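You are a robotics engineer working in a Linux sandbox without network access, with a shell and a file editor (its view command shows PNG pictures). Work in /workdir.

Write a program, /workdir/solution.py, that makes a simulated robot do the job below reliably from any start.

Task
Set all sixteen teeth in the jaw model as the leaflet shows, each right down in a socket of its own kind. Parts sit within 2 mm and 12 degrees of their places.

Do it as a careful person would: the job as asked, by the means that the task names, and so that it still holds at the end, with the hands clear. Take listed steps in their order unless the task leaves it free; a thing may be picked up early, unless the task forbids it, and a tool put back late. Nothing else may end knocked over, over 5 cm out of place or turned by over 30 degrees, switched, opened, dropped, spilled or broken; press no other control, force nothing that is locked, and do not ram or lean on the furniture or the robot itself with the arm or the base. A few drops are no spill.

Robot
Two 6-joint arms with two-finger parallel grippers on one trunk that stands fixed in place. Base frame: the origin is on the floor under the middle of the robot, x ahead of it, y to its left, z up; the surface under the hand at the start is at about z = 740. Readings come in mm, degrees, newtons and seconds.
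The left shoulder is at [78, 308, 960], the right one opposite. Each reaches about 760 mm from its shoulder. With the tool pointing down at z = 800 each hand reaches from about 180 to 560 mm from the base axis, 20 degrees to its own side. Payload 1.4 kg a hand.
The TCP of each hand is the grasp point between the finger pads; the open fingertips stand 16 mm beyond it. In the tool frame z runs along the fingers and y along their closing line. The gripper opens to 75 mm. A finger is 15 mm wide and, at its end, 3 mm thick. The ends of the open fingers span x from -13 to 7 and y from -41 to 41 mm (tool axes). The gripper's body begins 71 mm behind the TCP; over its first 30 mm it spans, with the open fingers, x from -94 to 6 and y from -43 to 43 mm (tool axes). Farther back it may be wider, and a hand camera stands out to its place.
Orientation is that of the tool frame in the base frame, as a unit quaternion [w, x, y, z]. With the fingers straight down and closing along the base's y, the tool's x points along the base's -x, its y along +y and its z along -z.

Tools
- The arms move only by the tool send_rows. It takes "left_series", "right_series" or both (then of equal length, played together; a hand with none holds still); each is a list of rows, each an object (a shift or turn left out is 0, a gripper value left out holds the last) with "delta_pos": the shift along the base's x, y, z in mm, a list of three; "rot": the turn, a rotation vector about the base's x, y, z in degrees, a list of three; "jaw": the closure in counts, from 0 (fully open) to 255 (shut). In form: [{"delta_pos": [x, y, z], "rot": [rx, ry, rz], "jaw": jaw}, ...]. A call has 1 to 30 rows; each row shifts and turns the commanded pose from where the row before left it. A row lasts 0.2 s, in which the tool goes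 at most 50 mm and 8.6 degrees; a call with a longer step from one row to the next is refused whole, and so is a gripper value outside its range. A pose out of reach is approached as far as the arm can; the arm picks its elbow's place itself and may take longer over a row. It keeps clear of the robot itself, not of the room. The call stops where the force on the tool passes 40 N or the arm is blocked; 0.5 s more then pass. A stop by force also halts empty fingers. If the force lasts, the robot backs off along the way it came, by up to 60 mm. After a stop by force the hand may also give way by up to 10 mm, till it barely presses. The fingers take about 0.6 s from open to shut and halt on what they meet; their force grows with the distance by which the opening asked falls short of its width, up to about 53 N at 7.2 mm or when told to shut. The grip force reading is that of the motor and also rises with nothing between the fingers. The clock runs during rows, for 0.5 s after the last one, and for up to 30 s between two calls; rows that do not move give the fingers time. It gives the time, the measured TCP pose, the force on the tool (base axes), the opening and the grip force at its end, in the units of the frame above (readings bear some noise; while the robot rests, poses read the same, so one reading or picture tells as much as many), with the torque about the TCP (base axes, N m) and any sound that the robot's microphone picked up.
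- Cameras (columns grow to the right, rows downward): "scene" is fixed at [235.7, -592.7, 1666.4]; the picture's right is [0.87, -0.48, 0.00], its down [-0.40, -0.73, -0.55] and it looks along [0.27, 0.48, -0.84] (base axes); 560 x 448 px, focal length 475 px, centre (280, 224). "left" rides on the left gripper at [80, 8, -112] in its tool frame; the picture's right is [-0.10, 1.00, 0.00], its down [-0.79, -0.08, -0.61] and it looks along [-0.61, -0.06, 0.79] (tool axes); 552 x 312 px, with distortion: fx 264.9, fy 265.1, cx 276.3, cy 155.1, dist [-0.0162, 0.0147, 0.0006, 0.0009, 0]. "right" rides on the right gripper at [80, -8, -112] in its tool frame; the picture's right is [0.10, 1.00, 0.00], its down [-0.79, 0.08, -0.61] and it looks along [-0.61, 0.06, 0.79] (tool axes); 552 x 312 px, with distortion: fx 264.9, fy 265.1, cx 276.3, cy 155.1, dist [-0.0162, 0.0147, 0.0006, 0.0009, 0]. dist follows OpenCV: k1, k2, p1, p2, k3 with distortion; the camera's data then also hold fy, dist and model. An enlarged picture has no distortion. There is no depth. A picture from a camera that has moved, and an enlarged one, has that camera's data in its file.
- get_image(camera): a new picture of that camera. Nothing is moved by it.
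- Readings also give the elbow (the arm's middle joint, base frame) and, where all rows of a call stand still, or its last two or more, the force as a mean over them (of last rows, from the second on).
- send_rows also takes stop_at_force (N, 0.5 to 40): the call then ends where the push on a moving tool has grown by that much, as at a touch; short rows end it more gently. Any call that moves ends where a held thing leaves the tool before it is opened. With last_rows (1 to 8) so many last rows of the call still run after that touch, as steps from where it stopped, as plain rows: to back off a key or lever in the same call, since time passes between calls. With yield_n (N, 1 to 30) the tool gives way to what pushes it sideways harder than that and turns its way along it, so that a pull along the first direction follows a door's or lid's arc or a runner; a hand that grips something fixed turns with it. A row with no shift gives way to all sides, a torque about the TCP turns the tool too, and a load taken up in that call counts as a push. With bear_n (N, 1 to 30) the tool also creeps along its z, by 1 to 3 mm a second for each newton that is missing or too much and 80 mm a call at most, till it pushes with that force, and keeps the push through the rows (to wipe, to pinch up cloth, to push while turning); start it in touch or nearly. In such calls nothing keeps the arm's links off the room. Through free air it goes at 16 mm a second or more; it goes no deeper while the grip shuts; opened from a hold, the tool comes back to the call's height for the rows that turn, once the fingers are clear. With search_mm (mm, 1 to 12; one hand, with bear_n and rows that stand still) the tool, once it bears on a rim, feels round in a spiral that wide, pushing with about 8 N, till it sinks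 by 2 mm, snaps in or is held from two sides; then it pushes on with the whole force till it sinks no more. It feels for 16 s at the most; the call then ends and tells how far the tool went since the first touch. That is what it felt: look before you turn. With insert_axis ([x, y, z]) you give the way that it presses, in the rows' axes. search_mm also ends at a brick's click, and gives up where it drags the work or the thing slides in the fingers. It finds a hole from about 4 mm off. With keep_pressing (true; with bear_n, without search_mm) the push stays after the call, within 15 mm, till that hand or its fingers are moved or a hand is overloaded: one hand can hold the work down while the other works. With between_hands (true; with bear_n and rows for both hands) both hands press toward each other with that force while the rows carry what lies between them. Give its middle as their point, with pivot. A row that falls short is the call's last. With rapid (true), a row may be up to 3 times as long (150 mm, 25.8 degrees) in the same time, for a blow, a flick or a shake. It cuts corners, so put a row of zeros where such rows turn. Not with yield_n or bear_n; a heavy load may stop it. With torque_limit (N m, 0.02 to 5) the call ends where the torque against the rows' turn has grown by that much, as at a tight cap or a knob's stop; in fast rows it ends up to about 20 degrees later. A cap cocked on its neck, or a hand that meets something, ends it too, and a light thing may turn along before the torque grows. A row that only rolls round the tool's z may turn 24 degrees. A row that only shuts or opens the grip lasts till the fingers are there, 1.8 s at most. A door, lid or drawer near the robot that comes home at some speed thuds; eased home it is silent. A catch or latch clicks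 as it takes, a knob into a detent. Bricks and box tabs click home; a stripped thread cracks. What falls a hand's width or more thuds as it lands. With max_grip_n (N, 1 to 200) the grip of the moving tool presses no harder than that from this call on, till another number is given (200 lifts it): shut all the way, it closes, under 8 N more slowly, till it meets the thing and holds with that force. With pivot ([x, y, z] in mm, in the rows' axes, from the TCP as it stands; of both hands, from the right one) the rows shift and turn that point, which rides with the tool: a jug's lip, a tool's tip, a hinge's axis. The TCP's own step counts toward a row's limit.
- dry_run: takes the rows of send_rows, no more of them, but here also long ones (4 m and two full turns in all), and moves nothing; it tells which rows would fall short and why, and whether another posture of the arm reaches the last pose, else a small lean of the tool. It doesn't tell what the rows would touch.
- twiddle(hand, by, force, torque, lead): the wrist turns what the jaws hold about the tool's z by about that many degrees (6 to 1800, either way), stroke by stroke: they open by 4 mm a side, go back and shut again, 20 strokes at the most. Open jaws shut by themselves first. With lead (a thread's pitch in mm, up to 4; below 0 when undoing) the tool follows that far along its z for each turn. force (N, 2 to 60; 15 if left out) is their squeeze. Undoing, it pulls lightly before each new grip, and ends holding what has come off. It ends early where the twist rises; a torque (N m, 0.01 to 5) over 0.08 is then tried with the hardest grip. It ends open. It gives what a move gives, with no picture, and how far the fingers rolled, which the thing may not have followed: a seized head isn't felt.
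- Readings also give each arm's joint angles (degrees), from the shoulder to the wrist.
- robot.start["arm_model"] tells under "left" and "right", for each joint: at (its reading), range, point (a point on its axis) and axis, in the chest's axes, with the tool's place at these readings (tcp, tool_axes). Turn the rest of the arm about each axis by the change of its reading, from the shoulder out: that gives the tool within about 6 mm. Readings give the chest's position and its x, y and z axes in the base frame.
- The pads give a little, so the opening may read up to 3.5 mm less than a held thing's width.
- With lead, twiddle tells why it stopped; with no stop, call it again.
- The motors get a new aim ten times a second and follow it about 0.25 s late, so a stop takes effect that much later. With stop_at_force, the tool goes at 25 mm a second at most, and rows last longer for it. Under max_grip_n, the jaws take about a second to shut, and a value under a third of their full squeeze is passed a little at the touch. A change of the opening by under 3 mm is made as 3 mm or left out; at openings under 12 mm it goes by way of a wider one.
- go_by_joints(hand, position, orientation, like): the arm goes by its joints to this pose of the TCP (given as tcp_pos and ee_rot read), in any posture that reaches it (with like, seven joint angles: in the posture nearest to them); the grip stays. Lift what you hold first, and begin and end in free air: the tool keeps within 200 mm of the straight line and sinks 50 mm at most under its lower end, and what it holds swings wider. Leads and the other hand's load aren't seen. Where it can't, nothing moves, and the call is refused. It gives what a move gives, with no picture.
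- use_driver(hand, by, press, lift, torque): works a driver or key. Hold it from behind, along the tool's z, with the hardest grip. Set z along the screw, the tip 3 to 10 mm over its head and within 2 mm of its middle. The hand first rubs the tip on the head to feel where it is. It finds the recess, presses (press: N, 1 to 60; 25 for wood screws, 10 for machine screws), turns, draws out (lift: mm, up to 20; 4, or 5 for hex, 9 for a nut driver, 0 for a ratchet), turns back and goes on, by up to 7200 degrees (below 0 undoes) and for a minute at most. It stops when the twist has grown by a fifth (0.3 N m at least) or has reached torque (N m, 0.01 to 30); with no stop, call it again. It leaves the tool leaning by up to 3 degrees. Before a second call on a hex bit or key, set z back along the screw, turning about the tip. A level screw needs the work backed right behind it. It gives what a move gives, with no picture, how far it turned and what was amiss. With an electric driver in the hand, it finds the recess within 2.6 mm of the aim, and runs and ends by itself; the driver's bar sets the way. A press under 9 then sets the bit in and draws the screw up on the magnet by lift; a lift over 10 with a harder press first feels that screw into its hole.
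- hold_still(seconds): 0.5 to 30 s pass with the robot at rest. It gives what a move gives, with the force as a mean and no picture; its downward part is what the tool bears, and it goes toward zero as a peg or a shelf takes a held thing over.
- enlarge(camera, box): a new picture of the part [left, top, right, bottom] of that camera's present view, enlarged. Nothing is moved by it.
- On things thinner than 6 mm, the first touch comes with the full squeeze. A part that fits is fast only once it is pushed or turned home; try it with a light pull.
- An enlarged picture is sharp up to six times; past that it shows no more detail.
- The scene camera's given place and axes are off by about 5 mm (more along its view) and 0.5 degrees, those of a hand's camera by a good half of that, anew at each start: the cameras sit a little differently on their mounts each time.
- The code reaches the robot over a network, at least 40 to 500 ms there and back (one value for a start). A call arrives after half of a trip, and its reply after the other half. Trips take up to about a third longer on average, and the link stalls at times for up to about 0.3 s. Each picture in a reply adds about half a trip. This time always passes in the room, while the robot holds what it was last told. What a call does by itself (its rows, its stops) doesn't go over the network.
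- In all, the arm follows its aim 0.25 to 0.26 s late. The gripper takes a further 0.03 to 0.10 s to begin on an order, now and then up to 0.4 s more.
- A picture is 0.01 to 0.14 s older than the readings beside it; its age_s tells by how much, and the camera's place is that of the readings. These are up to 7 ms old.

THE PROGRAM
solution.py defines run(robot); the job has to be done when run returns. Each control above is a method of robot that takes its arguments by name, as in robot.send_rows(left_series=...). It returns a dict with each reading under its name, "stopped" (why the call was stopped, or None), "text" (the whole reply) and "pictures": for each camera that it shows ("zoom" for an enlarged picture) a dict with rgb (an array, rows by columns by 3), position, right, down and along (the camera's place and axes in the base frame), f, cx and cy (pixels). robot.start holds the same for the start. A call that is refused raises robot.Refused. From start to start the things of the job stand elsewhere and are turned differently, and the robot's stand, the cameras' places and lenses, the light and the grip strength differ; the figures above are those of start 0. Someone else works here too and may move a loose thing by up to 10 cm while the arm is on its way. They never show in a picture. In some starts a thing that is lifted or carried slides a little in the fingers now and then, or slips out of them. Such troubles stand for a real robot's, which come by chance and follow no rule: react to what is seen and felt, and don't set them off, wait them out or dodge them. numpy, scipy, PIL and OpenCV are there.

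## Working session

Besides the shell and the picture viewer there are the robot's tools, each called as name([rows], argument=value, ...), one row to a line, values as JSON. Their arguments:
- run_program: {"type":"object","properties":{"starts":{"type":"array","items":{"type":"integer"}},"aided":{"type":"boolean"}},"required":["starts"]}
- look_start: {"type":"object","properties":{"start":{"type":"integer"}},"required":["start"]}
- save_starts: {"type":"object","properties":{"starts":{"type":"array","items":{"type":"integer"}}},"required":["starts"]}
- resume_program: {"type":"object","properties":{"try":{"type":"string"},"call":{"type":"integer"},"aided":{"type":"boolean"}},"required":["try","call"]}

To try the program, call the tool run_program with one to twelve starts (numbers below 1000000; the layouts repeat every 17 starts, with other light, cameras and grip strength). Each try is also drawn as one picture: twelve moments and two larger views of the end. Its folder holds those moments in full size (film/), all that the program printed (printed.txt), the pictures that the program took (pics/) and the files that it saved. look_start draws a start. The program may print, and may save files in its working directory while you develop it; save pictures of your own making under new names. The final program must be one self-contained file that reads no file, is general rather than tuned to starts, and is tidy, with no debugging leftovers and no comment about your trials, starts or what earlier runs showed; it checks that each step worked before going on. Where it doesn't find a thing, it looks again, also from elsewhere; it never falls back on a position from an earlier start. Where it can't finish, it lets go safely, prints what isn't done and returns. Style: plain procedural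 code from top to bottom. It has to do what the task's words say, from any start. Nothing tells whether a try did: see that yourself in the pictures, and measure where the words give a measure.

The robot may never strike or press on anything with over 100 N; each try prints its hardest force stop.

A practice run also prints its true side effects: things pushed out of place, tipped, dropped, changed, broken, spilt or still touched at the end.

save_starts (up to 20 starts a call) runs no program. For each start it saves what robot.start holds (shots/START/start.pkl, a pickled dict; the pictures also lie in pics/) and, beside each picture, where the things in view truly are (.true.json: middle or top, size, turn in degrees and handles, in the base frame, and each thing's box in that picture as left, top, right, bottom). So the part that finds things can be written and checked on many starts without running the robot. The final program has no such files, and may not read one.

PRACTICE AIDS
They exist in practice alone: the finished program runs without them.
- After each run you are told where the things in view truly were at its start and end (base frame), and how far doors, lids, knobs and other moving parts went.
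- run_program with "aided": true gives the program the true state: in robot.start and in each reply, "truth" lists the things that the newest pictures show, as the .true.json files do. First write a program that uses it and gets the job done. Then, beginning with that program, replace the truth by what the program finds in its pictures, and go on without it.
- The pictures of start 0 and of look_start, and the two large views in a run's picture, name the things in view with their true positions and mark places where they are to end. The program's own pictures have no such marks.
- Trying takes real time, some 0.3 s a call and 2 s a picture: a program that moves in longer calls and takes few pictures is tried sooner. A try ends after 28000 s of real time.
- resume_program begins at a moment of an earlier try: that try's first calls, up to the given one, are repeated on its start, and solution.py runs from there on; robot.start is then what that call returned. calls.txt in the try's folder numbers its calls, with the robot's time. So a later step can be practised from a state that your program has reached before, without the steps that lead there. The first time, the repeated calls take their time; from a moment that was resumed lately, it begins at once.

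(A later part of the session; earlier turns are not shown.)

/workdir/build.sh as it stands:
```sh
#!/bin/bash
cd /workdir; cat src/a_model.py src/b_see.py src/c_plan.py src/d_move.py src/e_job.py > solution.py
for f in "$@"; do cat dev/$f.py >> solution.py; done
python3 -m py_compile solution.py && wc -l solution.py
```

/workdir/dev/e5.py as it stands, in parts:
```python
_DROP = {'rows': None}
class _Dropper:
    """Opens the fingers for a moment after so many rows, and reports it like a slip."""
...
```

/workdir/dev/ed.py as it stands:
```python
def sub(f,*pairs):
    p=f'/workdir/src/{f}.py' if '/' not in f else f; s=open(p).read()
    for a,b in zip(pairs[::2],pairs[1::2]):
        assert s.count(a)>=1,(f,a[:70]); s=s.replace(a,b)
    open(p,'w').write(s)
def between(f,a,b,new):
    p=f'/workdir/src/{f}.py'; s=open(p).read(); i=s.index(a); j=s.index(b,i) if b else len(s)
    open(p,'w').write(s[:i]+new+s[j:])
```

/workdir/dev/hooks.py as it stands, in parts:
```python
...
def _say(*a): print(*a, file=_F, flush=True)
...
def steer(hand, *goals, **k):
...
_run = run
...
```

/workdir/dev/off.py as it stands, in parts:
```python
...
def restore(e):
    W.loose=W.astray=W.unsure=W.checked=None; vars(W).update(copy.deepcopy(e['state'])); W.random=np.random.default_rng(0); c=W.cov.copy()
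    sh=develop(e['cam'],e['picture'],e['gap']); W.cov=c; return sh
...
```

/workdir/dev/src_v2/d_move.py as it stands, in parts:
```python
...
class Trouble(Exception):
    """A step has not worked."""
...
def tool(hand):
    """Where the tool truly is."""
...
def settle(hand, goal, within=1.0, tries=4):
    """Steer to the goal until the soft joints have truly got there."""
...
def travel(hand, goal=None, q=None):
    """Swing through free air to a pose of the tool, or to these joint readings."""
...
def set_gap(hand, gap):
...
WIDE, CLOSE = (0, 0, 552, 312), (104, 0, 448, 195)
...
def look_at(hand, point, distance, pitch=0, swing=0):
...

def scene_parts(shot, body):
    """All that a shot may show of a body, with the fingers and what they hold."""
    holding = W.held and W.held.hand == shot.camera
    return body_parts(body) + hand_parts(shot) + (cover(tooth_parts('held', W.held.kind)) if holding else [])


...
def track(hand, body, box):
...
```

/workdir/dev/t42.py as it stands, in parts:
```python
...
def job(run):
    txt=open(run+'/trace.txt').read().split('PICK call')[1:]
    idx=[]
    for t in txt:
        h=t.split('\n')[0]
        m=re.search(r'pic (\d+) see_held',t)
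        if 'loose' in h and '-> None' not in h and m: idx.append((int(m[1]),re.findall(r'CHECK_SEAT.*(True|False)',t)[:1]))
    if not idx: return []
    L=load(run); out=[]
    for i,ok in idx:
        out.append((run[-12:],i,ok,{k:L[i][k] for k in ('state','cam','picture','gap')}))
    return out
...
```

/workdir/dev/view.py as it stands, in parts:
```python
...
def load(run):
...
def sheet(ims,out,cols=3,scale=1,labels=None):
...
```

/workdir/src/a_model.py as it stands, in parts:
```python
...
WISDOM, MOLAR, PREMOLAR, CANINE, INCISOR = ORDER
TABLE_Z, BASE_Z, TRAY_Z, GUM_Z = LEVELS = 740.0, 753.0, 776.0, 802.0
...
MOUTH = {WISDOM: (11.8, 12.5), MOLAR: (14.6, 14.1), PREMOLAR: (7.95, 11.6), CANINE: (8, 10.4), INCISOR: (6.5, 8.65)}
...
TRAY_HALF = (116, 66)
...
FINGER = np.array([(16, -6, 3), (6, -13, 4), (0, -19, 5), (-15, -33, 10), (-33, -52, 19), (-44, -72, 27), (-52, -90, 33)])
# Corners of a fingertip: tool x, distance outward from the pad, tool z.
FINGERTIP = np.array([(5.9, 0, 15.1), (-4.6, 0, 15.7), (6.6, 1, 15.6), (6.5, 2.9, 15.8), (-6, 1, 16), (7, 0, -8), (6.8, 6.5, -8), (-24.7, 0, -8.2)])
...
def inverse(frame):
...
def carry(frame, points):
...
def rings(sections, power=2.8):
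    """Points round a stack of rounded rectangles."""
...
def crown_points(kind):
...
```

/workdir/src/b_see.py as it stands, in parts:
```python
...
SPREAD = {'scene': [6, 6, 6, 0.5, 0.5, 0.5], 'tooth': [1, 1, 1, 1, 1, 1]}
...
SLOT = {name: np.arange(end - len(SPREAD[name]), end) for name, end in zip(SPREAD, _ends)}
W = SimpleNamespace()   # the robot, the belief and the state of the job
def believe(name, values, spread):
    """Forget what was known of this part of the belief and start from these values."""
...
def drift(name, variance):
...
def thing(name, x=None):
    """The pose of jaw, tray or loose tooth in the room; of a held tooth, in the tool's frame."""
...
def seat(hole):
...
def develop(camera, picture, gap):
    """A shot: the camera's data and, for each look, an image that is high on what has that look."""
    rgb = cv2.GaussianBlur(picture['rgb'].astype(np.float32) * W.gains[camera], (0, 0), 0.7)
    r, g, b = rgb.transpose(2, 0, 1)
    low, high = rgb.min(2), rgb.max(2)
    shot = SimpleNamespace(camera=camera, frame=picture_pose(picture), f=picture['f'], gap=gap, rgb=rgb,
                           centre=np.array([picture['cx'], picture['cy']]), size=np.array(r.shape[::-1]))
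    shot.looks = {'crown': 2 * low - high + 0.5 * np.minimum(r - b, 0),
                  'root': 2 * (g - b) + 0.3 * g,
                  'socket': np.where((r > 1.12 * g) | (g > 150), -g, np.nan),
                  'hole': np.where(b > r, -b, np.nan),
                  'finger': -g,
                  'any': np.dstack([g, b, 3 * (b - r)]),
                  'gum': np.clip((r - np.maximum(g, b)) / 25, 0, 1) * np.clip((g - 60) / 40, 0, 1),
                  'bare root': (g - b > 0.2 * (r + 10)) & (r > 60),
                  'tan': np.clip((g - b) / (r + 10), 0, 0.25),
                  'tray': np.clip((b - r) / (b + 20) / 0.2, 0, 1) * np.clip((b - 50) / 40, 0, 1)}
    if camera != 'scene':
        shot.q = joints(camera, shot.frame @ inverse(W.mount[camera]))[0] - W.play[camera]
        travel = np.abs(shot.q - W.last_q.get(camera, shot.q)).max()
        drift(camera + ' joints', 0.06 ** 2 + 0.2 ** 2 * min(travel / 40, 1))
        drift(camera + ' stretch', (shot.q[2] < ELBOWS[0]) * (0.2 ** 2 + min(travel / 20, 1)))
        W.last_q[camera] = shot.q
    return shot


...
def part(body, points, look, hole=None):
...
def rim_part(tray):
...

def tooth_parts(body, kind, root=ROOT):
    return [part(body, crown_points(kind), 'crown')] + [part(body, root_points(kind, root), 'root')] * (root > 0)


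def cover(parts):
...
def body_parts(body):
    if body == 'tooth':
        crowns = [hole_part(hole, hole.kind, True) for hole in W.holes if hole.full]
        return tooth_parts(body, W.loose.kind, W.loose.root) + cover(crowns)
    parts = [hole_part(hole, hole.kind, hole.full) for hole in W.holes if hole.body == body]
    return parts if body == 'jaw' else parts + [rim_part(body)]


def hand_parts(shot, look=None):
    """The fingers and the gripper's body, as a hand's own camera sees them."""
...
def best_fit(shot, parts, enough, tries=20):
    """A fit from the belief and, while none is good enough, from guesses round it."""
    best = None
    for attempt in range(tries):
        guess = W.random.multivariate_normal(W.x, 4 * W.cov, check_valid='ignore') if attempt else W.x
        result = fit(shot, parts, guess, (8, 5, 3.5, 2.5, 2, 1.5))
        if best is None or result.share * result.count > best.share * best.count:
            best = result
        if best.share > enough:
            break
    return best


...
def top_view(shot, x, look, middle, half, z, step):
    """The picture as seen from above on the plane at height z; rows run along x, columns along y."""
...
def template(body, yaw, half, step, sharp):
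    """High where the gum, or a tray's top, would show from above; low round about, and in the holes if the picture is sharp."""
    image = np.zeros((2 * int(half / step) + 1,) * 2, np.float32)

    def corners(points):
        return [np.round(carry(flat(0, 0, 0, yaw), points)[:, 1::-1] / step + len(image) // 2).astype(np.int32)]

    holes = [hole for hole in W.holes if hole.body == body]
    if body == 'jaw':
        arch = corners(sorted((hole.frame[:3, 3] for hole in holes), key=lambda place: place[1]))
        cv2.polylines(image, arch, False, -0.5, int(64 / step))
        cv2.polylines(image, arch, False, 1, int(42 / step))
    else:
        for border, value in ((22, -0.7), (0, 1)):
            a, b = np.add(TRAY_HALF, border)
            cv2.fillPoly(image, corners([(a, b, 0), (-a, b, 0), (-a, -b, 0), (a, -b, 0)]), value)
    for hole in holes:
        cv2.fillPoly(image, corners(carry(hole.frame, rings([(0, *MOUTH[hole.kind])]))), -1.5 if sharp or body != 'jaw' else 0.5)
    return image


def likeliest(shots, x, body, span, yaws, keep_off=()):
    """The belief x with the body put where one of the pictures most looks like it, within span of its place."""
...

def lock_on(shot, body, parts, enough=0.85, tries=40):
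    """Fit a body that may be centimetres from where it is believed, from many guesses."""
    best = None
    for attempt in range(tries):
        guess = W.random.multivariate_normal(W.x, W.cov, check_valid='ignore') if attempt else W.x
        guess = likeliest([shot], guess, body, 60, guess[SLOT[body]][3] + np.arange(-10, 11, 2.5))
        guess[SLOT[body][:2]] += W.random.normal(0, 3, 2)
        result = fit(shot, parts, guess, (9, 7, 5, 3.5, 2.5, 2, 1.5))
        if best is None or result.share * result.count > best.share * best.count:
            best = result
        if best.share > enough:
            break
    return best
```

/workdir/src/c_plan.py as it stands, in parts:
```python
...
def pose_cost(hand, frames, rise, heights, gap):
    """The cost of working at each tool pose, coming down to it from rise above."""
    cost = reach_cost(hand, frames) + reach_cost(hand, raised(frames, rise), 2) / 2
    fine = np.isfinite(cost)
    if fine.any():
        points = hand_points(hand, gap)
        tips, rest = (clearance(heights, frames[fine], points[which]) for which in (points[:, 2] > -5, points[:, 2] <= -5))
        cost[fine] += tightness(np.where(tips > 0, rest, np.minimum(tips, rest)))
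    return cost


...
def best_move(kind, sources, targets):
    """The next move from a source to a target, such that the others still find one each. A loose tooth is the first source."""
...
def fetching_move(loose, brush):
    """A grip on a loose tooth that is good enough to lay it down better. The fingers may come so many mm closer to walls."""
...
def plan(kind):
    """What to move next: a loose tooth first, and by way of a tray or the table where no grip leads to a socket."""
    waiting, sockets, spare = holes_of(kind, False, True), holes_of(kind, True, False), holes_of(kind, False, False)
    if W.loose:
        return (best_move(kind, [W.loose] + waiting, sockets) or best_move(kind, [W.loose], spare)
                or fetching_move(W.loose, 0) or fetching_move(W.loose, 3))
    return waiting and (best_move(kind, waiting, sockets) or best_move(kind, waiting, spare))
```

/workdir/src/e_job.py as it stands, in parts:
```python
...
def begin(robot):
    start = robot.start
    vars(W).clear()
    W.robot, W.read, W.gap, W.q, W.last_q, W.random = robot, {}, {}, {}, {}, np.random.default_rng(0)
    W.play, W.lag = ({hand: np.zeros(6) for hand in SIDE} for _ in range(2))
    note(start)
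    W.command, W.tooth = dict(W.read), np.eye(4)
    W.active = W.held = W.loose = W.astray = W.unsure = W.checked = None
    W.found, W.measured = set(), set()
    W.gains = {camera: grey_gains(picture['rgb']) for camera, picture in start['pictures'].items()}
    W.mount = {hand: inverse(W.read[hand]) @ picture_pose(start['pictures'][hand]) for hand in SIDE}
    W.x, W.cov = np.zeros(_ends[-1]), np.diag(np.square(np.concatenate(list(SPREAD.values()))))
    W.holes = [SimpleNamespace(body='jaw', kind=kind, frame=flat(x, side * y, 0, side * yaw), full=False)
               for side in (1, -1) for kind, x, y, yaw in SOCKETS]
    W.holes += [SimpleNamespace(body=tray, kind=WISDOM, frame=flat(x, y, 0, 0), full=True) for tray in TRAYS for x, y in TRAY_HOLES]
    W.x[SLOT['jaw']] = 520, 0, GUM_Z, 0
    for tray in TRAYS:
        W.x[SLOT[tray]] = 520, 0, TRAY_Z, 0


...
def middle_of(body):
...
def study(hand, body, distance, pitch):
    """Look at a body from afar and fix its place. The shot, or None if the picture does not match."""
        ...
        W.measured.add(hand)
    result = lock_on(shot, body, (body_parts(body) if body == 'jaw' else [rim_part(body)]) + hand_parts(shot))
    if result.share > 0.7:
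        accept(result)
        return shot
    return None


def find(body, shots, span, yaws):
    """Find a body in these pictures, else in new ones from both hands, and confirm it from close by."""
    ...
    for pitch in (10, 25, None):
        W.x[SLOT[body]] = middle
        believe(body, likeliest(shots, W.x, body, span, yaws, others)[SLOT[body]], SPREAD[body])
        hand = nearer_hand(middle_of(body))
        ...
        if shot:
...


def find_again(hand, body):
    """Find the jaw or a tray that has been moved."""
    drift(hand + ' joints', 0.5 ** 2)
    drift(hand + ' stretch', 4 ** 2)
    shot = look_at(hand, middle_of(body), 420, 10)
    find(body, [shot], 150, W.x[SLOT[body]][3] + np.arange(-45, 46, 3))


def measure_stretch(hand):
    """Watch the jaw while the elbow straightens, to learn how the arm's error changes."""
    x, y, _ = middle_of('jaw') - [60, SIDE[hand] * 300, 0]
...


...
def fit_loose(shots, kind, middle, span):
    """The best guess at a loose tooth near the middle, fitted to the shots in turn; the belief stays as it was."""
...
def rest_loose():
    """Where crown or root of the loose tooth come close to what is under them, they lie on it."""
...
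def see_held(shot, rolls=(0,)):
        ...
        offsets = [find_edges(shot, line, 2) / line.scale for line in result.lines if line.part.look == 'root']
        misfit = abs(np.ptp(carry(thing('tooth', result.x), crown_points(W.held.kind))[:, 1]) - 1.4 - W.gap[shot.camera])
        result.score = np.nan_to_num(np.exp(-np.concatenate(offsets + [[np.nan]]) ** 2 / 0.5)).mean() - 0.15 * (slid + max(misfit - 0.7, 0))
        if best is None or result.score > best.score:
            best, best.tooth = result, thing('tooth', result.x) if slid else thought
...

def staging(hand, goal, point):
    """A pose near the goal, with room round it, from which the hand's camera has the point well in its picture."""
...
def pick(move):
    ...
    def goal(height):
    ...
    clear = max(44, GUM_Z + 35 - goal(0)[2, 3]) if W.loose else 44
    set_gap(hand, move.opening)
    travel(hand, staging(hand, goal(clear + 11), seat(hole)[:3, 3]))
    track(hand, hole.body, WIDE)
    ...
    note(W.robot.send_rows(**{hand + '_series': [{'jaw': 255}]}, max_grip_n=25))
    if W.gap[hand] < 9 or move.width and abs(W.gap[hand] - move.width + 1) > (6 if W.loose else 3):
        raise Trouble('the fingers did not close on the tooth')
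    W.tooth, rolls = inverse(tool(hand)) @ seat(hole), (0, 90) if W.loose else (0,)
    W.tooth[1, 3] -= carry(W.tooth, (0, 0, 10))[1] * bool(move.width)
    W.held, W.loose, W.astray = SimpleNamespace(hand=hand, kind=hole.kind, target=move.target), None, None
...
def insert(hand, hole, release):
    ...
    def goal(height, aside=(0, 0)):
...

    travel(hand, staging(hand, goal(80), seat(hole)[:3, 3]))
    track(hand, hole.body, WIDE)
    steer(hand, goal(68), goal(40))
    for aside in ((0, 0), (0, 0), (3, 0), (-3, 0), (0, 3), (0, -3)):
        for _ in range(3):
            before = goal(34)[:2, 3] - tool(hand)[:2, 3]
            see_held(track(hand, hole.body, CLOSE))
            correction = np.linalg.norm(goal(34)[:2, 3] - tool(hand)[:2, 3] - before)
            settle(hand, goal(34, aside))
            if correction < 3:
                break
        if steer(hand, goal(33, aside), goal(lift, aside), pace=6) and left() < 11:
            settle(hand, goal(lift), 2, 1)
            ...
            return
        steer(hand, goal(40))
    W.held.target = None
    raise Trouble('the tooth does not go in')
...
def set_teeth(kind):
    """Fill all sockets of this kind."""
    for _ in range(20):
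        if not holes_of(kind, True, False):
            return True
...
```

```bash
cd /workdir && sed -i 's/    for i,ok in idx:/    for i,ok in [a for a in idx if a[0]<len(L)]:/' dev/t42.py && python3 dev/t42.py && python3 dev/t43.py
```

```text
33
s/020_start0 152 can 20.5 T  | root 0.73/59 crown 0.60 mis  0.1 | root 0.22/44 crown 0.46 mis -0.7
s/020_start0 166 can 20.5 T  | root 0.75/31 crown 0.47 mis  0.1 | root 0.29/29 crown 0.46 mis -0.7
s/020_start5 125 can 20.6 T  | root 0.90/59 crown 0.63 mis -0.0 | root 0.46/54 crown 0.14 mis -0.4
/021_start11 134 can 19.6 T  | root 0.85/45 crown 0.73 mis  0.3 | root 0.64/45 crown 0.23 mis  1.0
s/021_start7 140 can 20.9 T  | root 0.88/28 crown 0.35 mis -0.3 | root 0.17/26 crown 0.35 mis -1.1
s/020_start0 191 inc 16.9 T  | root 0.74/55 crown 0.73 mis -0.3 | root 0.21/51 crown 0.19 mis -1.5
/021_start11 164 inc 16.8 T  | root 0.90/35 crown 0.34 mis -0.2 | root 0.18/33 crown 0.61 mis -1.9
s/021_start7 165 inc 16.8 T  | root 0.84/55 crown 0.75 mis -0.2 | root 0.32/51 crown 0.48 mis -1.9
s/020_start0 60 mol 33.1 T  | root 0.82/69 crown 0.43 mis -0.5 | root 0.70/68 crown 0.37 mis -2.7
s/020_start0 79 mol 32.9 T  | root 0.85/50 crown 0.42 mis  0.4 | root 0.64/50 crown 0.44 mis -2.9
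s/020_start5 47 mol 29.8 T  | root 0.68/46 crown 0.58 mis -0.0 | root 0.81/47 crown 0.46 mis  3.0
/021_start11 65 mol 30.0 T  | root 0.66/39 crown 0.60 mis -0.1 | root 0.68/41 crown 0.39 mis  2.8
s/021_start2 46 mol 29.7 T  | root 0.78/68 crown 0.35 mis  0.2 | root 0.79/69 crown 0.11 mis  3.0
s/021_start2 60 mol 34.6 F  | root 0.43/68 crown 0.27 mis -4.4 | root 0.60/50 crown 0.20 mis -1.6
s/021_start2 95 mol 31.0 T  | root 0.67/46 crown 0.48 mis -1.2 | root 0.53/46 crown 0.51 mis  1.8
s/021_start3 59 mol 30.2 T  | root 0.76/48 crown 0.59 mis -0.4 | root 0.89/48 crown 0.30 mis  2.4
s/021_start3 81 mol 32.6   | root 0.25/18 crown 0.36 mis  0.3 | root 0.33/15 crown 0.34 mis -2.6
s/021_start3 107 mol 33.2 T  | root 0.84/49 crown 0.67 mis -0.1 | root 0.65/49 crown 0.50 mis -3.4
s/021_start5 46 mol 33.6 T  | root 0.60/50 crown 0.50 mis  1.0 | root 0.59/51 crown 0.49 mis -0.6
s/021_start7 60 mol 33.1 T  | root 0.84/50 crown 0.44 mis -0.5 | root 0.69/50 crown 0.38 mis -2.8
s/020_start0 114 pre 23.9 T  | root 0.82/44 crown 0.59 mis -0.1 | root 0.20/41 crown 0.32 mis -3.6
s/020_start0 134 pre 23.9 T  | root 0.69/32 crown 0.49 mis -0.1 | root 0.51/27 crown 0.33 mis -3.8
s/020_start5 97 pre 23.7 T  | root 0.81/61 crown 0.42 mis  0.1 | root 0.12/44 crown 0.33 mis -3.5
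s/021_start3 138 pre 24.0   | root 0.80/61 crown 0.31 mis -0.2 | root 0.34/54 crown 0.22 mis -3.8
s/021_start7 79 pre 22.8 T  | root 0.87/62 crown 0.52 mis  1.3 | root 0.41/55 crown 0.09 mis -2.3
s/021_start7 92 pre 19.9 T  | root 0.88/43 crown 0.48 mis  0.5 | root 0.23/45 crown 0.32 mis  4.1
s/021_start7 112 pre 24.0 T  | root 0.87/46 crown 0.48 mis -0.2 | root 0.45/43 crown 0.22 mis -3.7
s/021_start7 126 pre 24.0 T  | root 0.84/33 crown 0.29 mis -0.1 | root 0.15/29 crown 0.43 mis -3.3
s/020_start0 40 wis 25.8 T  | root 0.81/46 crown 0.52 mis -0.0 | root 0.45/45 crown 0.46 mis -0.1
/020_start11 34 wis 25.6 T  | root 0.70/44 crown 0.54 mis  0.5 | root 0.55/45 crown 0.61 mis  0.4
/021_start11 39 wis 25.6 T  | root 0.82/63 crown 0.34 mis  0.3 | root 0.57/47 crown 0.43 mis  0.2
/021_start12 34 wis 26.0 T  | root 0.79/46 crown 0.61 mis -0.2 | root 0.35/45 crown 0.50 mis -0.4
s/021_start3 34 wis 25.8 T  | root 0.77/46 crown 0.54 mis -0.0 | root 0.37/45 crown 0.46 mis -0.2
```

```bash
cd /workdir && rm -rf dev/src_v3 && cp -r src dev/src_v3 && cat > /tmp/e.py <<'E'
exec(open('/workdir/dev/ed.py').read())
sub('b_see',
"""    shot.looks = {'crown': 2 * low""","""    tan = (g - b > 0.2 * (r + 10)) & (r > 60)
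    shot.looks = {'crown': 2 * low""",
"""np.clip((g - 60) / 40, 0, 1),
                  'bare root': (g - b > 0.2 * (r + 10)) & (r > 60),""","""np.clip((g - 60) / 40, 0, 1) * ~tan,
                  'bare root': tan,""",
"""def tooth_parts(body""","""def wall_part(hole):
    \"\"\"The block of gum or tray round a hole.\"\"\"
    a, b = np.add(MOUTH[hole.kind], 6) if hole.body == 'jaw' else np.divide(TRAY_HALF, (4, 2))
    return part(hole.body, carry(hole.frame, list(itertools.product((-a, a), (-b, b), (0, TABLE_Z - TRAY_Z)))), None)


def tooth_parts(body""",
"""        return tooth_parts(body, W.loose.kind, W.loose.root) + cover(crowns)""",
"""        ways = [seat(hole)[:3, 3] - W.tooth[:3, 3] for hole in W.holes]
        walls = [wall_part(hole) for hole, way in zip(W.holes, ways) if way[2] > 10 and np.linalg.norm(way) < 95]
        return tooth_parts(body, W.loose.kind, W.loose.root) + cover(crowns) + walls""")
sub('d_move',
"""def scene_parts(shot, body):
    \"\"\"All that a shot may show of a body, with the fingers and what they hold.\"\"\"
    holding = W.held and W.held.hand == shot.camera
    return body_parts(body) + hand_parts(shot) + (cover(tooth_parts('held', W.held.kind)) if holding else [])
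""","""def foreground(shot):
    \"\"\"The fingers and what they hold.\"\"\"
    holding = W.held and W.held.hand == shot.camera
    return hand_parts(shot) + (cover(tooth_parts('held', W.held.kind)) if holding else [])


def scene_parts(shot, body):
    return body_parts(body) + foreground(shot)
""")
sub('c_plan',
"""    fine = np.isfinite(cost)
""","""    for failed in W.failed:
        cost += 8 * (abs(frames - failed)[:, :3] < [0.4, 0.4, 0.4, 15]).all((1, 2))
    fine = np.isfinite(cost)
""",
'''"""The cost of working at each tool pose, coming down to it from rise above."""''',
'''"""The cost of working at each tool pose, coming down to it from rise above; higher where a grip has failed."""''')
between('c_plan',"    if W.loose:\n        return (best_move","",
"""    if not W.loose:
        return waiting and (best_move(kind, waiting, sockets) or best_move(kind, waiting, spare))
    moves = [best_move(kind, [W.loose] + waiting, sockets), best_move(kind, [W.loose], spare),
             fetching_move(W.loose, 0) or fetching_move(W.loose, 3)]
    return moves[np.argmin([move.cost + detour if move else np.inf for move, detour in zip(moves, (0, 6, 12))])]
""")
sub('e_job',
"W.found, W.measured = set(), set()","W.found, W.measured, W.failed = set(), set(), []",
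"else [rim_part(body)]) + hand_parts(shot))","else [rim_part(body)]) + foreground(shot))",
"""        W.x[SLOT[body]] = middle
        believe(body""","""        believe(body""",
"""            return shot
        if pitch:""","""            return shot
        W.x[SLOT[body]] = middle
        if pitch:""",
"""        misfit = abs(np.ptp(carry(thing('tooth', result.x), crown_points(W.held.kind))[:, 1]) - 1.4 - W.gap[shot.camera])
        result.score = np.nan_to_num(np.exp(-np.concatenate(offsets + [[np.nan]]) ** 2 / 0.5)).mean() - 0.15 * (slid + max(misfit - 0.7, 0))
""","""        misfit = abs(np.ptp(carry(W.tooth, crown_points(W.held.kind))[:, 1]) - SQUEEZE - W.gap[shot.camera])
        doubt = slid + roll / 180 + max(misfit - 0.7, 0)
        result.score = np.nan_to_num(np.exp(-np.concatenate(offsets + [[np.nan]]) ** 2 / 0.5)).mean() - 0.15 * doubt
""",
"""    set_gap(hand, move.opening)
    travel""","""    W.failed.append(goal(0))
    set_gap(hand, move.opening)
    travel""",
"""    if W.gap[hand] < 9 or move.width and abs(W.gap[hand] - move.width + 1) > (6 if W.loose else 3):
        raise Trouble('the fingers did not close on the tooth')
    W.tooth, rolls = inverse(tool(hand)) @ seat(hole), (0, 90) if W.loose else (0,)
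""","""    misfit = abs(move.width - SQUEEZE - W.gap[hand]) if move.width else 0
    if W.gap[hand] < 9 or misfit > (6 if W.loose else 3.6):
        raise Trouble('the fingers did not close on the tooth')
    W.failed.pop()
    W.tooth, rolls = inverse(tool(hand)) @ seat(hole), (0, 90) if W.loose or misfit > 2 else (0,)
""",
"""    travel(hand, staging(hand, goal(80), seat(hole)[:3, 3]))
    track(hand, hole.body, WIDE)
    steer(hand, goal(68), goal(40))
""","""    hover = max(34, 22 + (seat(hole) - goal(0) @ W.mount[hand])[2, 3])   # the camera has to see over the rim
    travel(hand, staging(hand, goal(hover + 46), seat(hole)[:3, 3]))
    track(hand, hole.body, WIDE)
    steer(hand, goal(hover + 34), goal(hover + 6))
""",
"before = goal(34)[:2, 3]","before = goal(hover)[:2, 3]",
"np.linalg.norm(goal(34)[:2, 3]","np.linalg.norm(goal(hover)[:2, 3]",
"settle(hand, goal(34, aside))","settle(hand, goal(hover, aside))",
"""        if steer(hand, goal(33, aside), goal(lift""","""        if hover > 40:
            settle(hand, goal(34, aside))
        if steer(hand, goal(33, aside), goal(lift""",
"        steer(hand, goal(40))\n","        steer(hand, goal(hover + 6))\n",
"for _ in range(20):\n        if not holes_of","for _ in range(40):\n        if not holes_of")
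sub('a_model',"# Corners of a fingertip","SQUEEZE = 1.4   # by this much the opening reads less than a held tooth's width\n# Corners of a fingertip")
E
python3 /tmp/e.py && cat dev/t36.py && ls dev
```

```text
exec(open('/workdir/dev/t32.py').read().split("def job")[0])
def job(n):
    c=C[n]; t0=time.time()
    w=[i for i in c.wide if (s:=fit_loose(shots_of(c,[i]),c.kind,c.p,36)).share>0.5][:1]
    sh=shots_of(c,w+c.close); c.bias=bias(c); s=fit_loose(sh,c.kind,c.p+[5,-5,3],36); e=err(c,s); how='unseen'; m=None
    if s.share>0.5:
        W.x, W.cov, W.tooth, W.loose = s.x, s.cov, s.tooth, s.loose; rest_loose()
        m=plan(c.kind); how='none' if not m else 'fetch' if not m.target else m.target.body[:3]
    return how,f"{n:2d} {c.kind[:3]} t{c.o['tilt']:3d} {c.p} w{len(w)} {s.share:.2f} d {e[0]:.1f} tilt {e[1]:.0f} {how} {m.cost if m else 0:.1f}",e
with Pool(2) as p: R=p.map(job,range(len(C)),1)
for h,t,e in R:
    if h in('unseen','none') or e[0]>5 or abs(e[1])>8: print(t)
import collections; print(collections.Counter(r[0] for r in R))
print(sorted(float(t.split()[-1]) for h,t,e in R if h=='jaw'))
print(sorted(float(t.split()[-1]) for h,t,e in R if h=='tra'))
print(sorted(float(t.split()[-1]) for h,t,e in R if h=='fetch'))
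ba.py
ba2.py
baf.py
cases.py
e1.py
e2.py
e3.py
e4.py
e5.py
e6.py
e7.py
e8.py
ed.py
env.py
findjaw.py
fitjaw.py
fitjaw2.py
hooks.py
jawfit.pkl
jawposes.pkl
keep.pkl
kin1.pkl
kin1.py
kin2.pkl
kin2.py
kin3.py
kin4.py
kin5.py
last.sh
layouts.pkl
lays.py
lib0.py
lib1.py
lib2.py
loose0.py
meas.py
meas_012_start0.pkl
meas_012_start10.pkl
meas_012_start11.pkl
meas_012_start12.pkl
meas_012_start2.pkl
meas_012_start3.pkl
meas_012_start4.pkl
meas_012_start5.pkl
meas_012_start6.pkl
meas_012_start7.pkl
meas_012_start8.pkl
meas_012_start9.pkl
models.py
models2.py
n1.py
n2.py
off.py
ov.py
plan0.py
plan1.py
reach.py
rect.py
replay.py
rolls.pkl
seat.pkl
src_v1
src_v2
src_v3
t1.py
t10.py
t11.py
t12.py
t13.py
t14.py
t15.py
t16.py
t17.py
t18.py
t19.py
t2.py
t20.py
t21.py
t22.py
t23.py
t24.py
t25.py
t26.py
t27.py
t28.py
t29.py
t3.py
t30.pkl
t30.py
t31.py
t32.py
t33.py
t34.py
t35.py
t36.py
t4.py
t40.py
t41.py
t42.py
t43.py
t5.py
t6.py
t7.py
t8.py
t9.py
view.py
```

```bash
cd /workdir && sed -i 's/        if hover > 40:/        if hover > 34:/' src/e_job.py && sed -i 's/W.loose=W.astray=W.unsure=W.checked=None; vars/W.loose=W.astray=W.unsure=W.checked=None; W.failed=[]; vars/' dev/off.py && nproc && time OMP_NUM_THREADS=1 python3 dev/t36.py
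cat > dev/t44.py <<'E'
exec(open('/workdir/dev/off.py').read())
L=load('/workdir/runs/021_start12')
for idx in ([41,42,43,44],[47,48,49,50]):
    sh=[restore(L[i]) for i in idx]; restore(L[idx[-1]+1]); W.loose=None
    s=fit_loose(sh,WISDOM,np.array([513,131,752.8]),44); W.x,W.tooth=s.x,s.tooth; print(s.share,s.place,thing('tooth')[:3,2])
    W.cov,W.loose=s.cov,s.loose; rest_loose(); m=plan(WISDOM); print(m and (m.cost,m.target,m.opening))
L=load('/workdir/runs/021_start3')
for i in (141,155,159,173):
    sh=restore(L[i]); print(L[i]['tag'],W.x[SLOT['jaw']],likeliest([sh],W.x,'jaw',150,W.x[SLOT['jaw']][3] + np.arange(-45, 46, 3))[SLOT['jaw']])
E
python3 dev/t44.py
```

```text
2
47 wis t 79 [753. -28. 750.] w0 0.36 d 14.0 tilt -48 unseen 0.0
49 can t 86 [485. 166. 766.] w1 0.98 d 6.8 tilt -2 fetch 0.0
65 pre t 80 [ 697. -159.  748.] w1 0.86 d 5.3 tilt -1 fetch 1.4
69 mol t 60 [504. -49. 769.] w1 0.81 d 8.4 tilt 15 jaw 7.7
70 inc t 84 [471.  31. 764.] w1 0.86 d 8.5 tilt -0 fetch 4.6
Counter({'fetch': 46, 'jaw': 24, 'unseen': 1})
[0.5, 0.5, 0.5, 0.6, 0.7, 1.1, 1.5, 2.0, 2.3, 2.4, 3.2, 3.2, 3.2, 3.3, 4.3, 4.4, 4.5, 4.7, 5.0, 5.2, 5.6, 5.8, 6.2, 7.7]
[]
[0.0, 0.0, 0.0, 0.0, 0.0, 0.1, 0.1, 0.2, 0.2, 0.2, 0.2, 0.2, 0.2, 0.2, 0.2, 0.2, 0.2, 0.2, 0.3, 0.4, 1.0, 1.1, 1.2, 1.2, 1.4, 2.6, 2.9, 3.0, 3.2, 3.2, 3.3, 3.3, 3.3, 3.4, 3.5, 3.7, 3.8, 4.1, 4.2, 4.4, 4.4, 4.6, 4.8, 5.6, 9.7, 20.8]
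0.7107142857142857 [510.57 133.5  760.14] [ 0.77 -0.28  0.58]
(np.float64(4.73149317766838), None, np.float64(56.0))
0.7818681318681319 [510.56 133.16 758.66] [ 0.76 -0.26  0.59]
(np.float64(4.720041226099373), None, np.float64(56.0))
look_at [ 480.83 -110.94  801.73  -12.87] [516.83 -35.94 801.73 -12.87]
look_at [ 480.44 -109.08  801.72  -12.37] [537.44 -49.08 801.72  -9.37]
look_at [ 479.8  -110.9   801.65  -12.87] [515.8  -35.9  801.65 -12.87]
look_at [ 479.57 -108.69  801.64  -12.37] [509.57 -33.69 801.64  -9.37]
real	3m29.340s
user	6m38.700s
sys	0m6.722s
```

```bash
cd /workdir && cat dev/e6.py | head -30; cat > /tmp/e.py <<'E'
exec(open('/workdir/dev/ed.py').read())
sub('b_see',
"""def lock_on(shot, body, parts, enough=0.85, tries=40):""","""def lock_on(shot, body, parts, enough=0.85, tries=54):""",
"""check_valid='ignore') if attempt else W.x
        guess = likeliest([shot], guess, body, 60, guess[SLOT[body]][3] + np.arange(-10, 11, 2.5))
        guess[SLOT[body][:2]] += W.random.normal(0, 3, 2)
""","""check_valid='ignore') if attempt > 1 else W.x
        if attempt % 3 != 1:
            guess = likeliest([shot], guess, body, 60, guess[SLOT[body]][3] + np.arange(-10, 11, 2.5))
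            guess[SLOT[body][:2]] += W.random.normal(0, 3, 2)
""")
between('e_job','def find_again','def measure_stretch','''def find_again(hand, body):
    """Check the place of the jaw or a tray from afar, and search for it if it has been moved."""
    drift(hand + ' joints', 0.5 ** 2)
    drift(hand + ' stretch', 4 ** 2)
    drift(body, np.square(SPREAD[body]))
    if not study(hand, body, 350, 0):
        find(body, [look_at(hand, middle_of(body), 420, 10)], 150, W.x[SLOT[body]][3] + np.arange(-45, 46, 3))


''')
E
python3 /tmp/e.py
cat > dev/t44.py <<'E'
exec(open('/workdir/dev/off.py').read())
L=load('/workdir/runs/021_start3'); ims=[]
for i in (141,142,143,145,147,152):
    sh=restore(L[i]); W.x[SLOT['jaw']]=480,-110,801.7,-12.8; x=likeliest([sh],W.x,'jaw',150,W.x[SLOT['jaw']][3] + np.arange(-45, 46, 3)); print(L[i]['tag'],W.x[SLOT['jaw']],x[SLOT['jaw']])
    v=top_view(sh,W.x,'gum',W.x[SLOT['jaw']],372,GUM_Z,3)
    v=cv2.resize((v*255).astype(np.uint8),(312,312))
    ims.append(np.hstack([L[i]['rgb'],np.dstack([v]*3)]))
sheet(ims,'/workdir/pics/m.png',2,1)
E
python3 dev/t44.py
```

```text
def experiment(robot):
    begin(_Dropper(robot)); survey(); rnd = np.random.default_rng(int(abs(W.x[SLOT['jaw']][1]) * 100))
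    for kind in ORDER:
        for _ in range(2):
            move = plan(kind)
            if not move: break
            _DROP['rows'] = n = int(rnd.integers(3, 40))
            try:
                pick(move); place(move.hand, move.target)
                _say('NODROP', n)
            except Trouble as t:
                _say('DROPPED', kind, n, tool(move.hand)[:3, 3], t); W.held = None
                steer(move.hand, raised(tool(move.hand), 60))
            _DROP['rows'] = None
    park(W.active); take('scene')
    for hand in SIDE:
        set_gap(hand, 75)
        for b in ('jaw',) + TRAYS:
            if b == 'jaw' or nearer_hand(middle_of(b)) == hand:
                for d, p, off in ((380, 10, 0), (300, 0, -110)):
                    try:
                        sh = look_at(hand, middle_of(b) + [off, 0, 0], d, p); r = best_fit(sh, scene_parts(sh, b), 0.6, 5)
                        if r.share > 0.45: accept(r)
                    except Trouble as t: _say(t)
    park(W.active); take('scene')
look_at [ 480.  -110.   801.7  -12.8] [513.  -38.  801.7  -9.8]Traceback (most recent call last):
  File "/workdir/dev/t44.py", line 7, in <module>
    ims.append(np.hstack([L[i]['rgb'],np.dstack([v]*3)]))
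               ~~~~~~~~~^^^^^^^^^^^^^^^^^^^^^^^^^^^^^^^^
    return _nx.concatenate(arrs, 1, dtype=dtype, casting=casting)
           ~~~~~~~~~~~~~~~^^^^^^^^^^^^^^^^^^^^^^^^^^^^^^^^^^^^^^^
ValueError: all the input array dimensions except for the concatenation axis must match exactly, but along dimension 0, the array at index 0 has size 315 and the array at index 1 has size 312
```

View /workdir/pics/m.png

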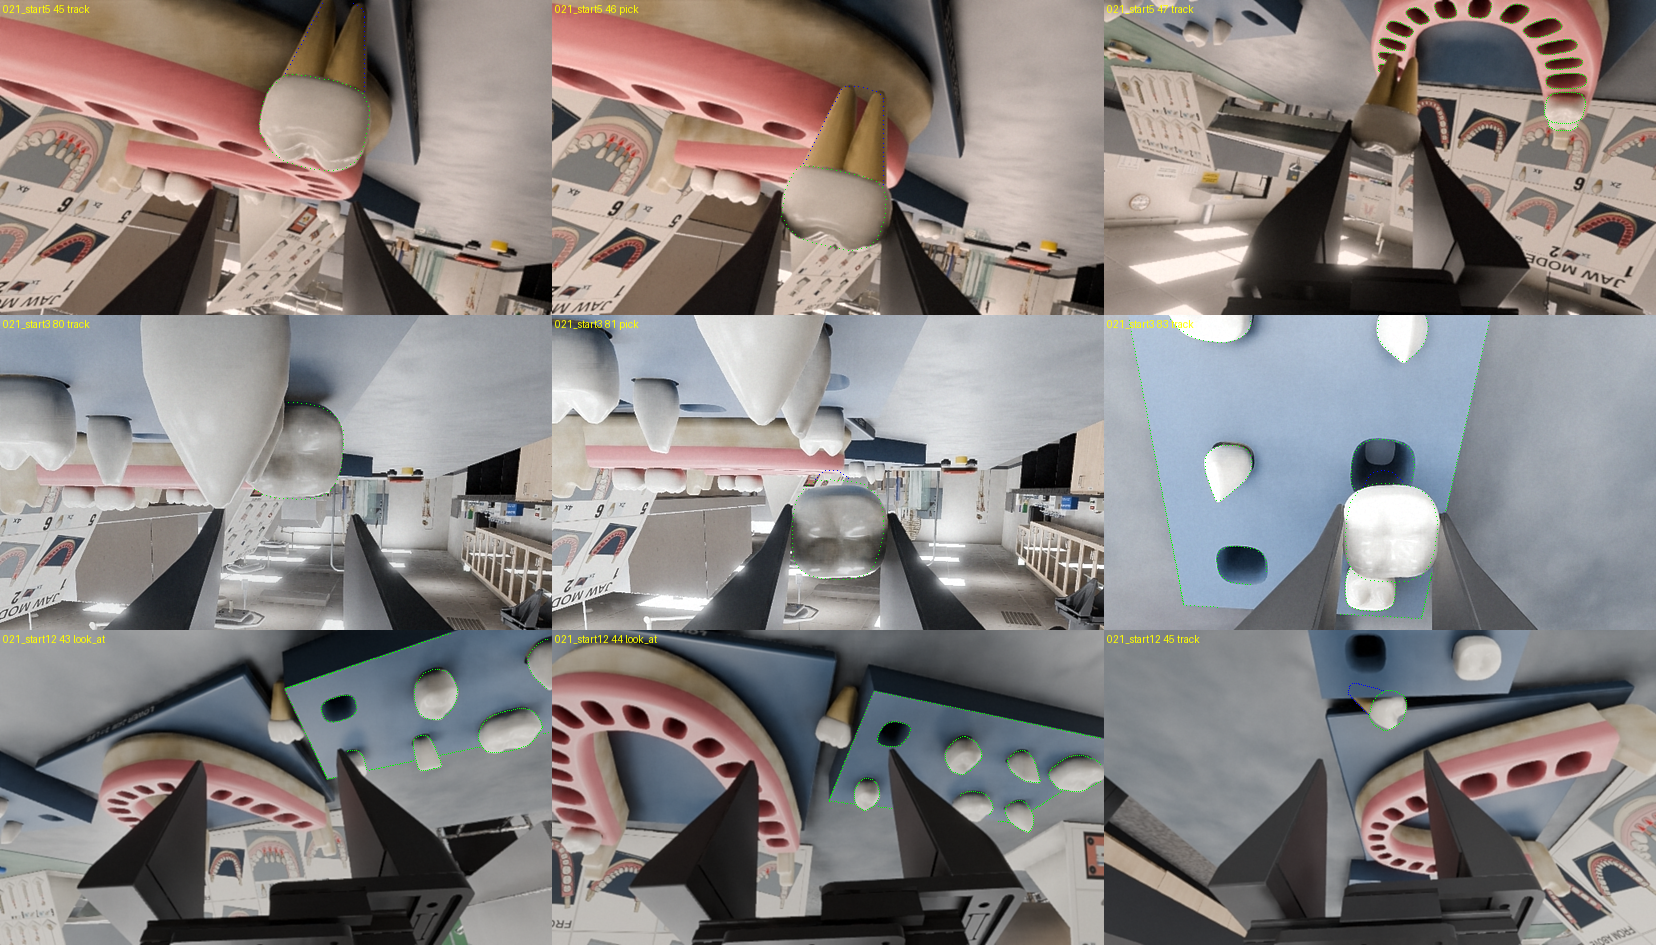

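```bash
cd /workdir && sed -i "s/np.hstack(\[L\[i\]\['rgb'\],/np.hstack([L[i]['rgb'][:312],/; s/(141,142,143,145,147,152)/(141,142,147,152)/; s#m.png',2,1#m.png',2,0.7#" dev/t44.py && python3 dev/t44.py
```

```text
look_at [ 480.  -110.   801.7  -12.8] [513.  -38.  801.7  -9.8]
look_at [ 480.  -110.   801.7  -12.8] [ 480.  -113.   801.7  -12.8]
look_at [ 480.  -110.   801.7  -12.8] [510.  -38.  801.7  -9.8]
look_at [ 480.  -110.   801.7  -12.8] [504.  -74.  801.7 -57.8]
```

View /workdir/pics/m.png

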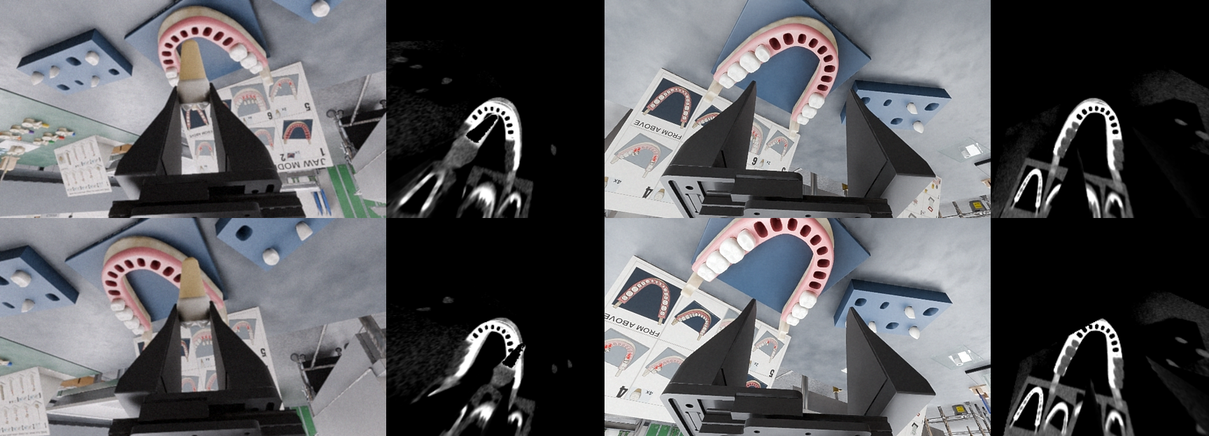

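```bash
cd /workdir && cat > /tmp/e.py <<'E'
exec(open('/workdir/dev/ed.py').read())
sub('b_see',"""        cv2.fillPoly(image, corners(carry(hole.frame, rings([(0, *MOUTH[hole.kind])]))), -1.5 if sharp or body != 'jaw' else 0.5)""",
"""        shows = body != 'jaw' or sharp and not hole.full
        cv2.fillPoly(image, corners(carry(hole.frame, rings([(0, *MOUTH[hole.kind])]))), -1.5 if shows else 0.5)""")
E
python3 /tmp/e.py; python3 dev/t44.py
cat > dev/t45.py <<'E'
exec(open('/workdir/dev/off.py').read())
L=load('/workdir/runs/021_start3'); ims=[]
for i in (141,142,147,152):
    sh=restore(L[i]); believe('jaw',(480,-110,801.7,-12.8),SPREAD['jaw']); t=time.time()
    r=lock_on(sh,'jaw',scene_parts(sh,'jaw')); print(i,r.share,r.count,r.x[SLOT['jaw']],time.time()-t)
E
python3 dev/t45.py
```

```text
look_at [ 480.  -110.   801.7  -12.8] [ 480.  -110.   801.7   -9.8]
look_at [ 480.  -110.   801.7  -12.8] [ 480.  -113.   801.7  -15.8]
look_at [ 480.  -110.   801.7  -12.8] [ 483.  -107.   801.7   -9.8]
look_at [ 480.  -110.   801.7  -12.8] [ 480.  -113.   801.7  -12.8]
141 0.8581081081081081 296 [ 481.92 -111.75  801.67  -13.36] 0.06882524490356445
142 0.8943488943488943 407 [ 480.94 -110.47  801.64  -12.86] 0.07126140594482422
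147 0.87248322147651 298 [ 480.97 -110.8   801.69  -13.02] 0.06980466842651367
152 0.8714596949891068 459 [ 480.82 -110.87  801.68  -12.73] 0.07280254364013672
```

```bash
cd /workdir && cat > dev/e9.py <<'E'

def experiment(robot):
    """The whole job, with drops injected, and with the believed places shifted as if things had been moved."""
    rng = np.random.default_rng(int(abs(robot.start['left_tcp_pos'][0] * 1000 + robot.start['right_tcp_pos'][1] * 77)))
    other = np.random.default_rng(int(abs(robot.start['left_tcp_pos'][0] * 1000)))
    global pick, insert
    inner, inner2 = pick, insert
    def shove(body):
        if body != 'tooth' and other.random() < 0.1:
            a, d = other.uniform(0, 6.28), other.uniform(15, 100)
            s = np.array([d * np.cos(a), d * np.sin(a), 0, other.uniform(-15, 15)])
            _say('SHOVE', body, W.x[SLOT[body]], s); W.x[SLOT[body]] += s
    def pick(move):
        if move.source.body != 'tooth' and rng.random() < 0.45:
            _DROP['rows'] = int(rng.integers(7, 36)); _say('WILL DROP after', _DROP['rows'])
        else: _DROP['rows'] = None
        shove(move.source.body)
        return inner(move)
    def insert(hand, hole, release):
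        shove(hole.body)
        return inner2(hand, hole, release)
    _run(_Dropper(robot))
E
./build.sh hooks e5 e9
```

```text
1562 solution.py
```

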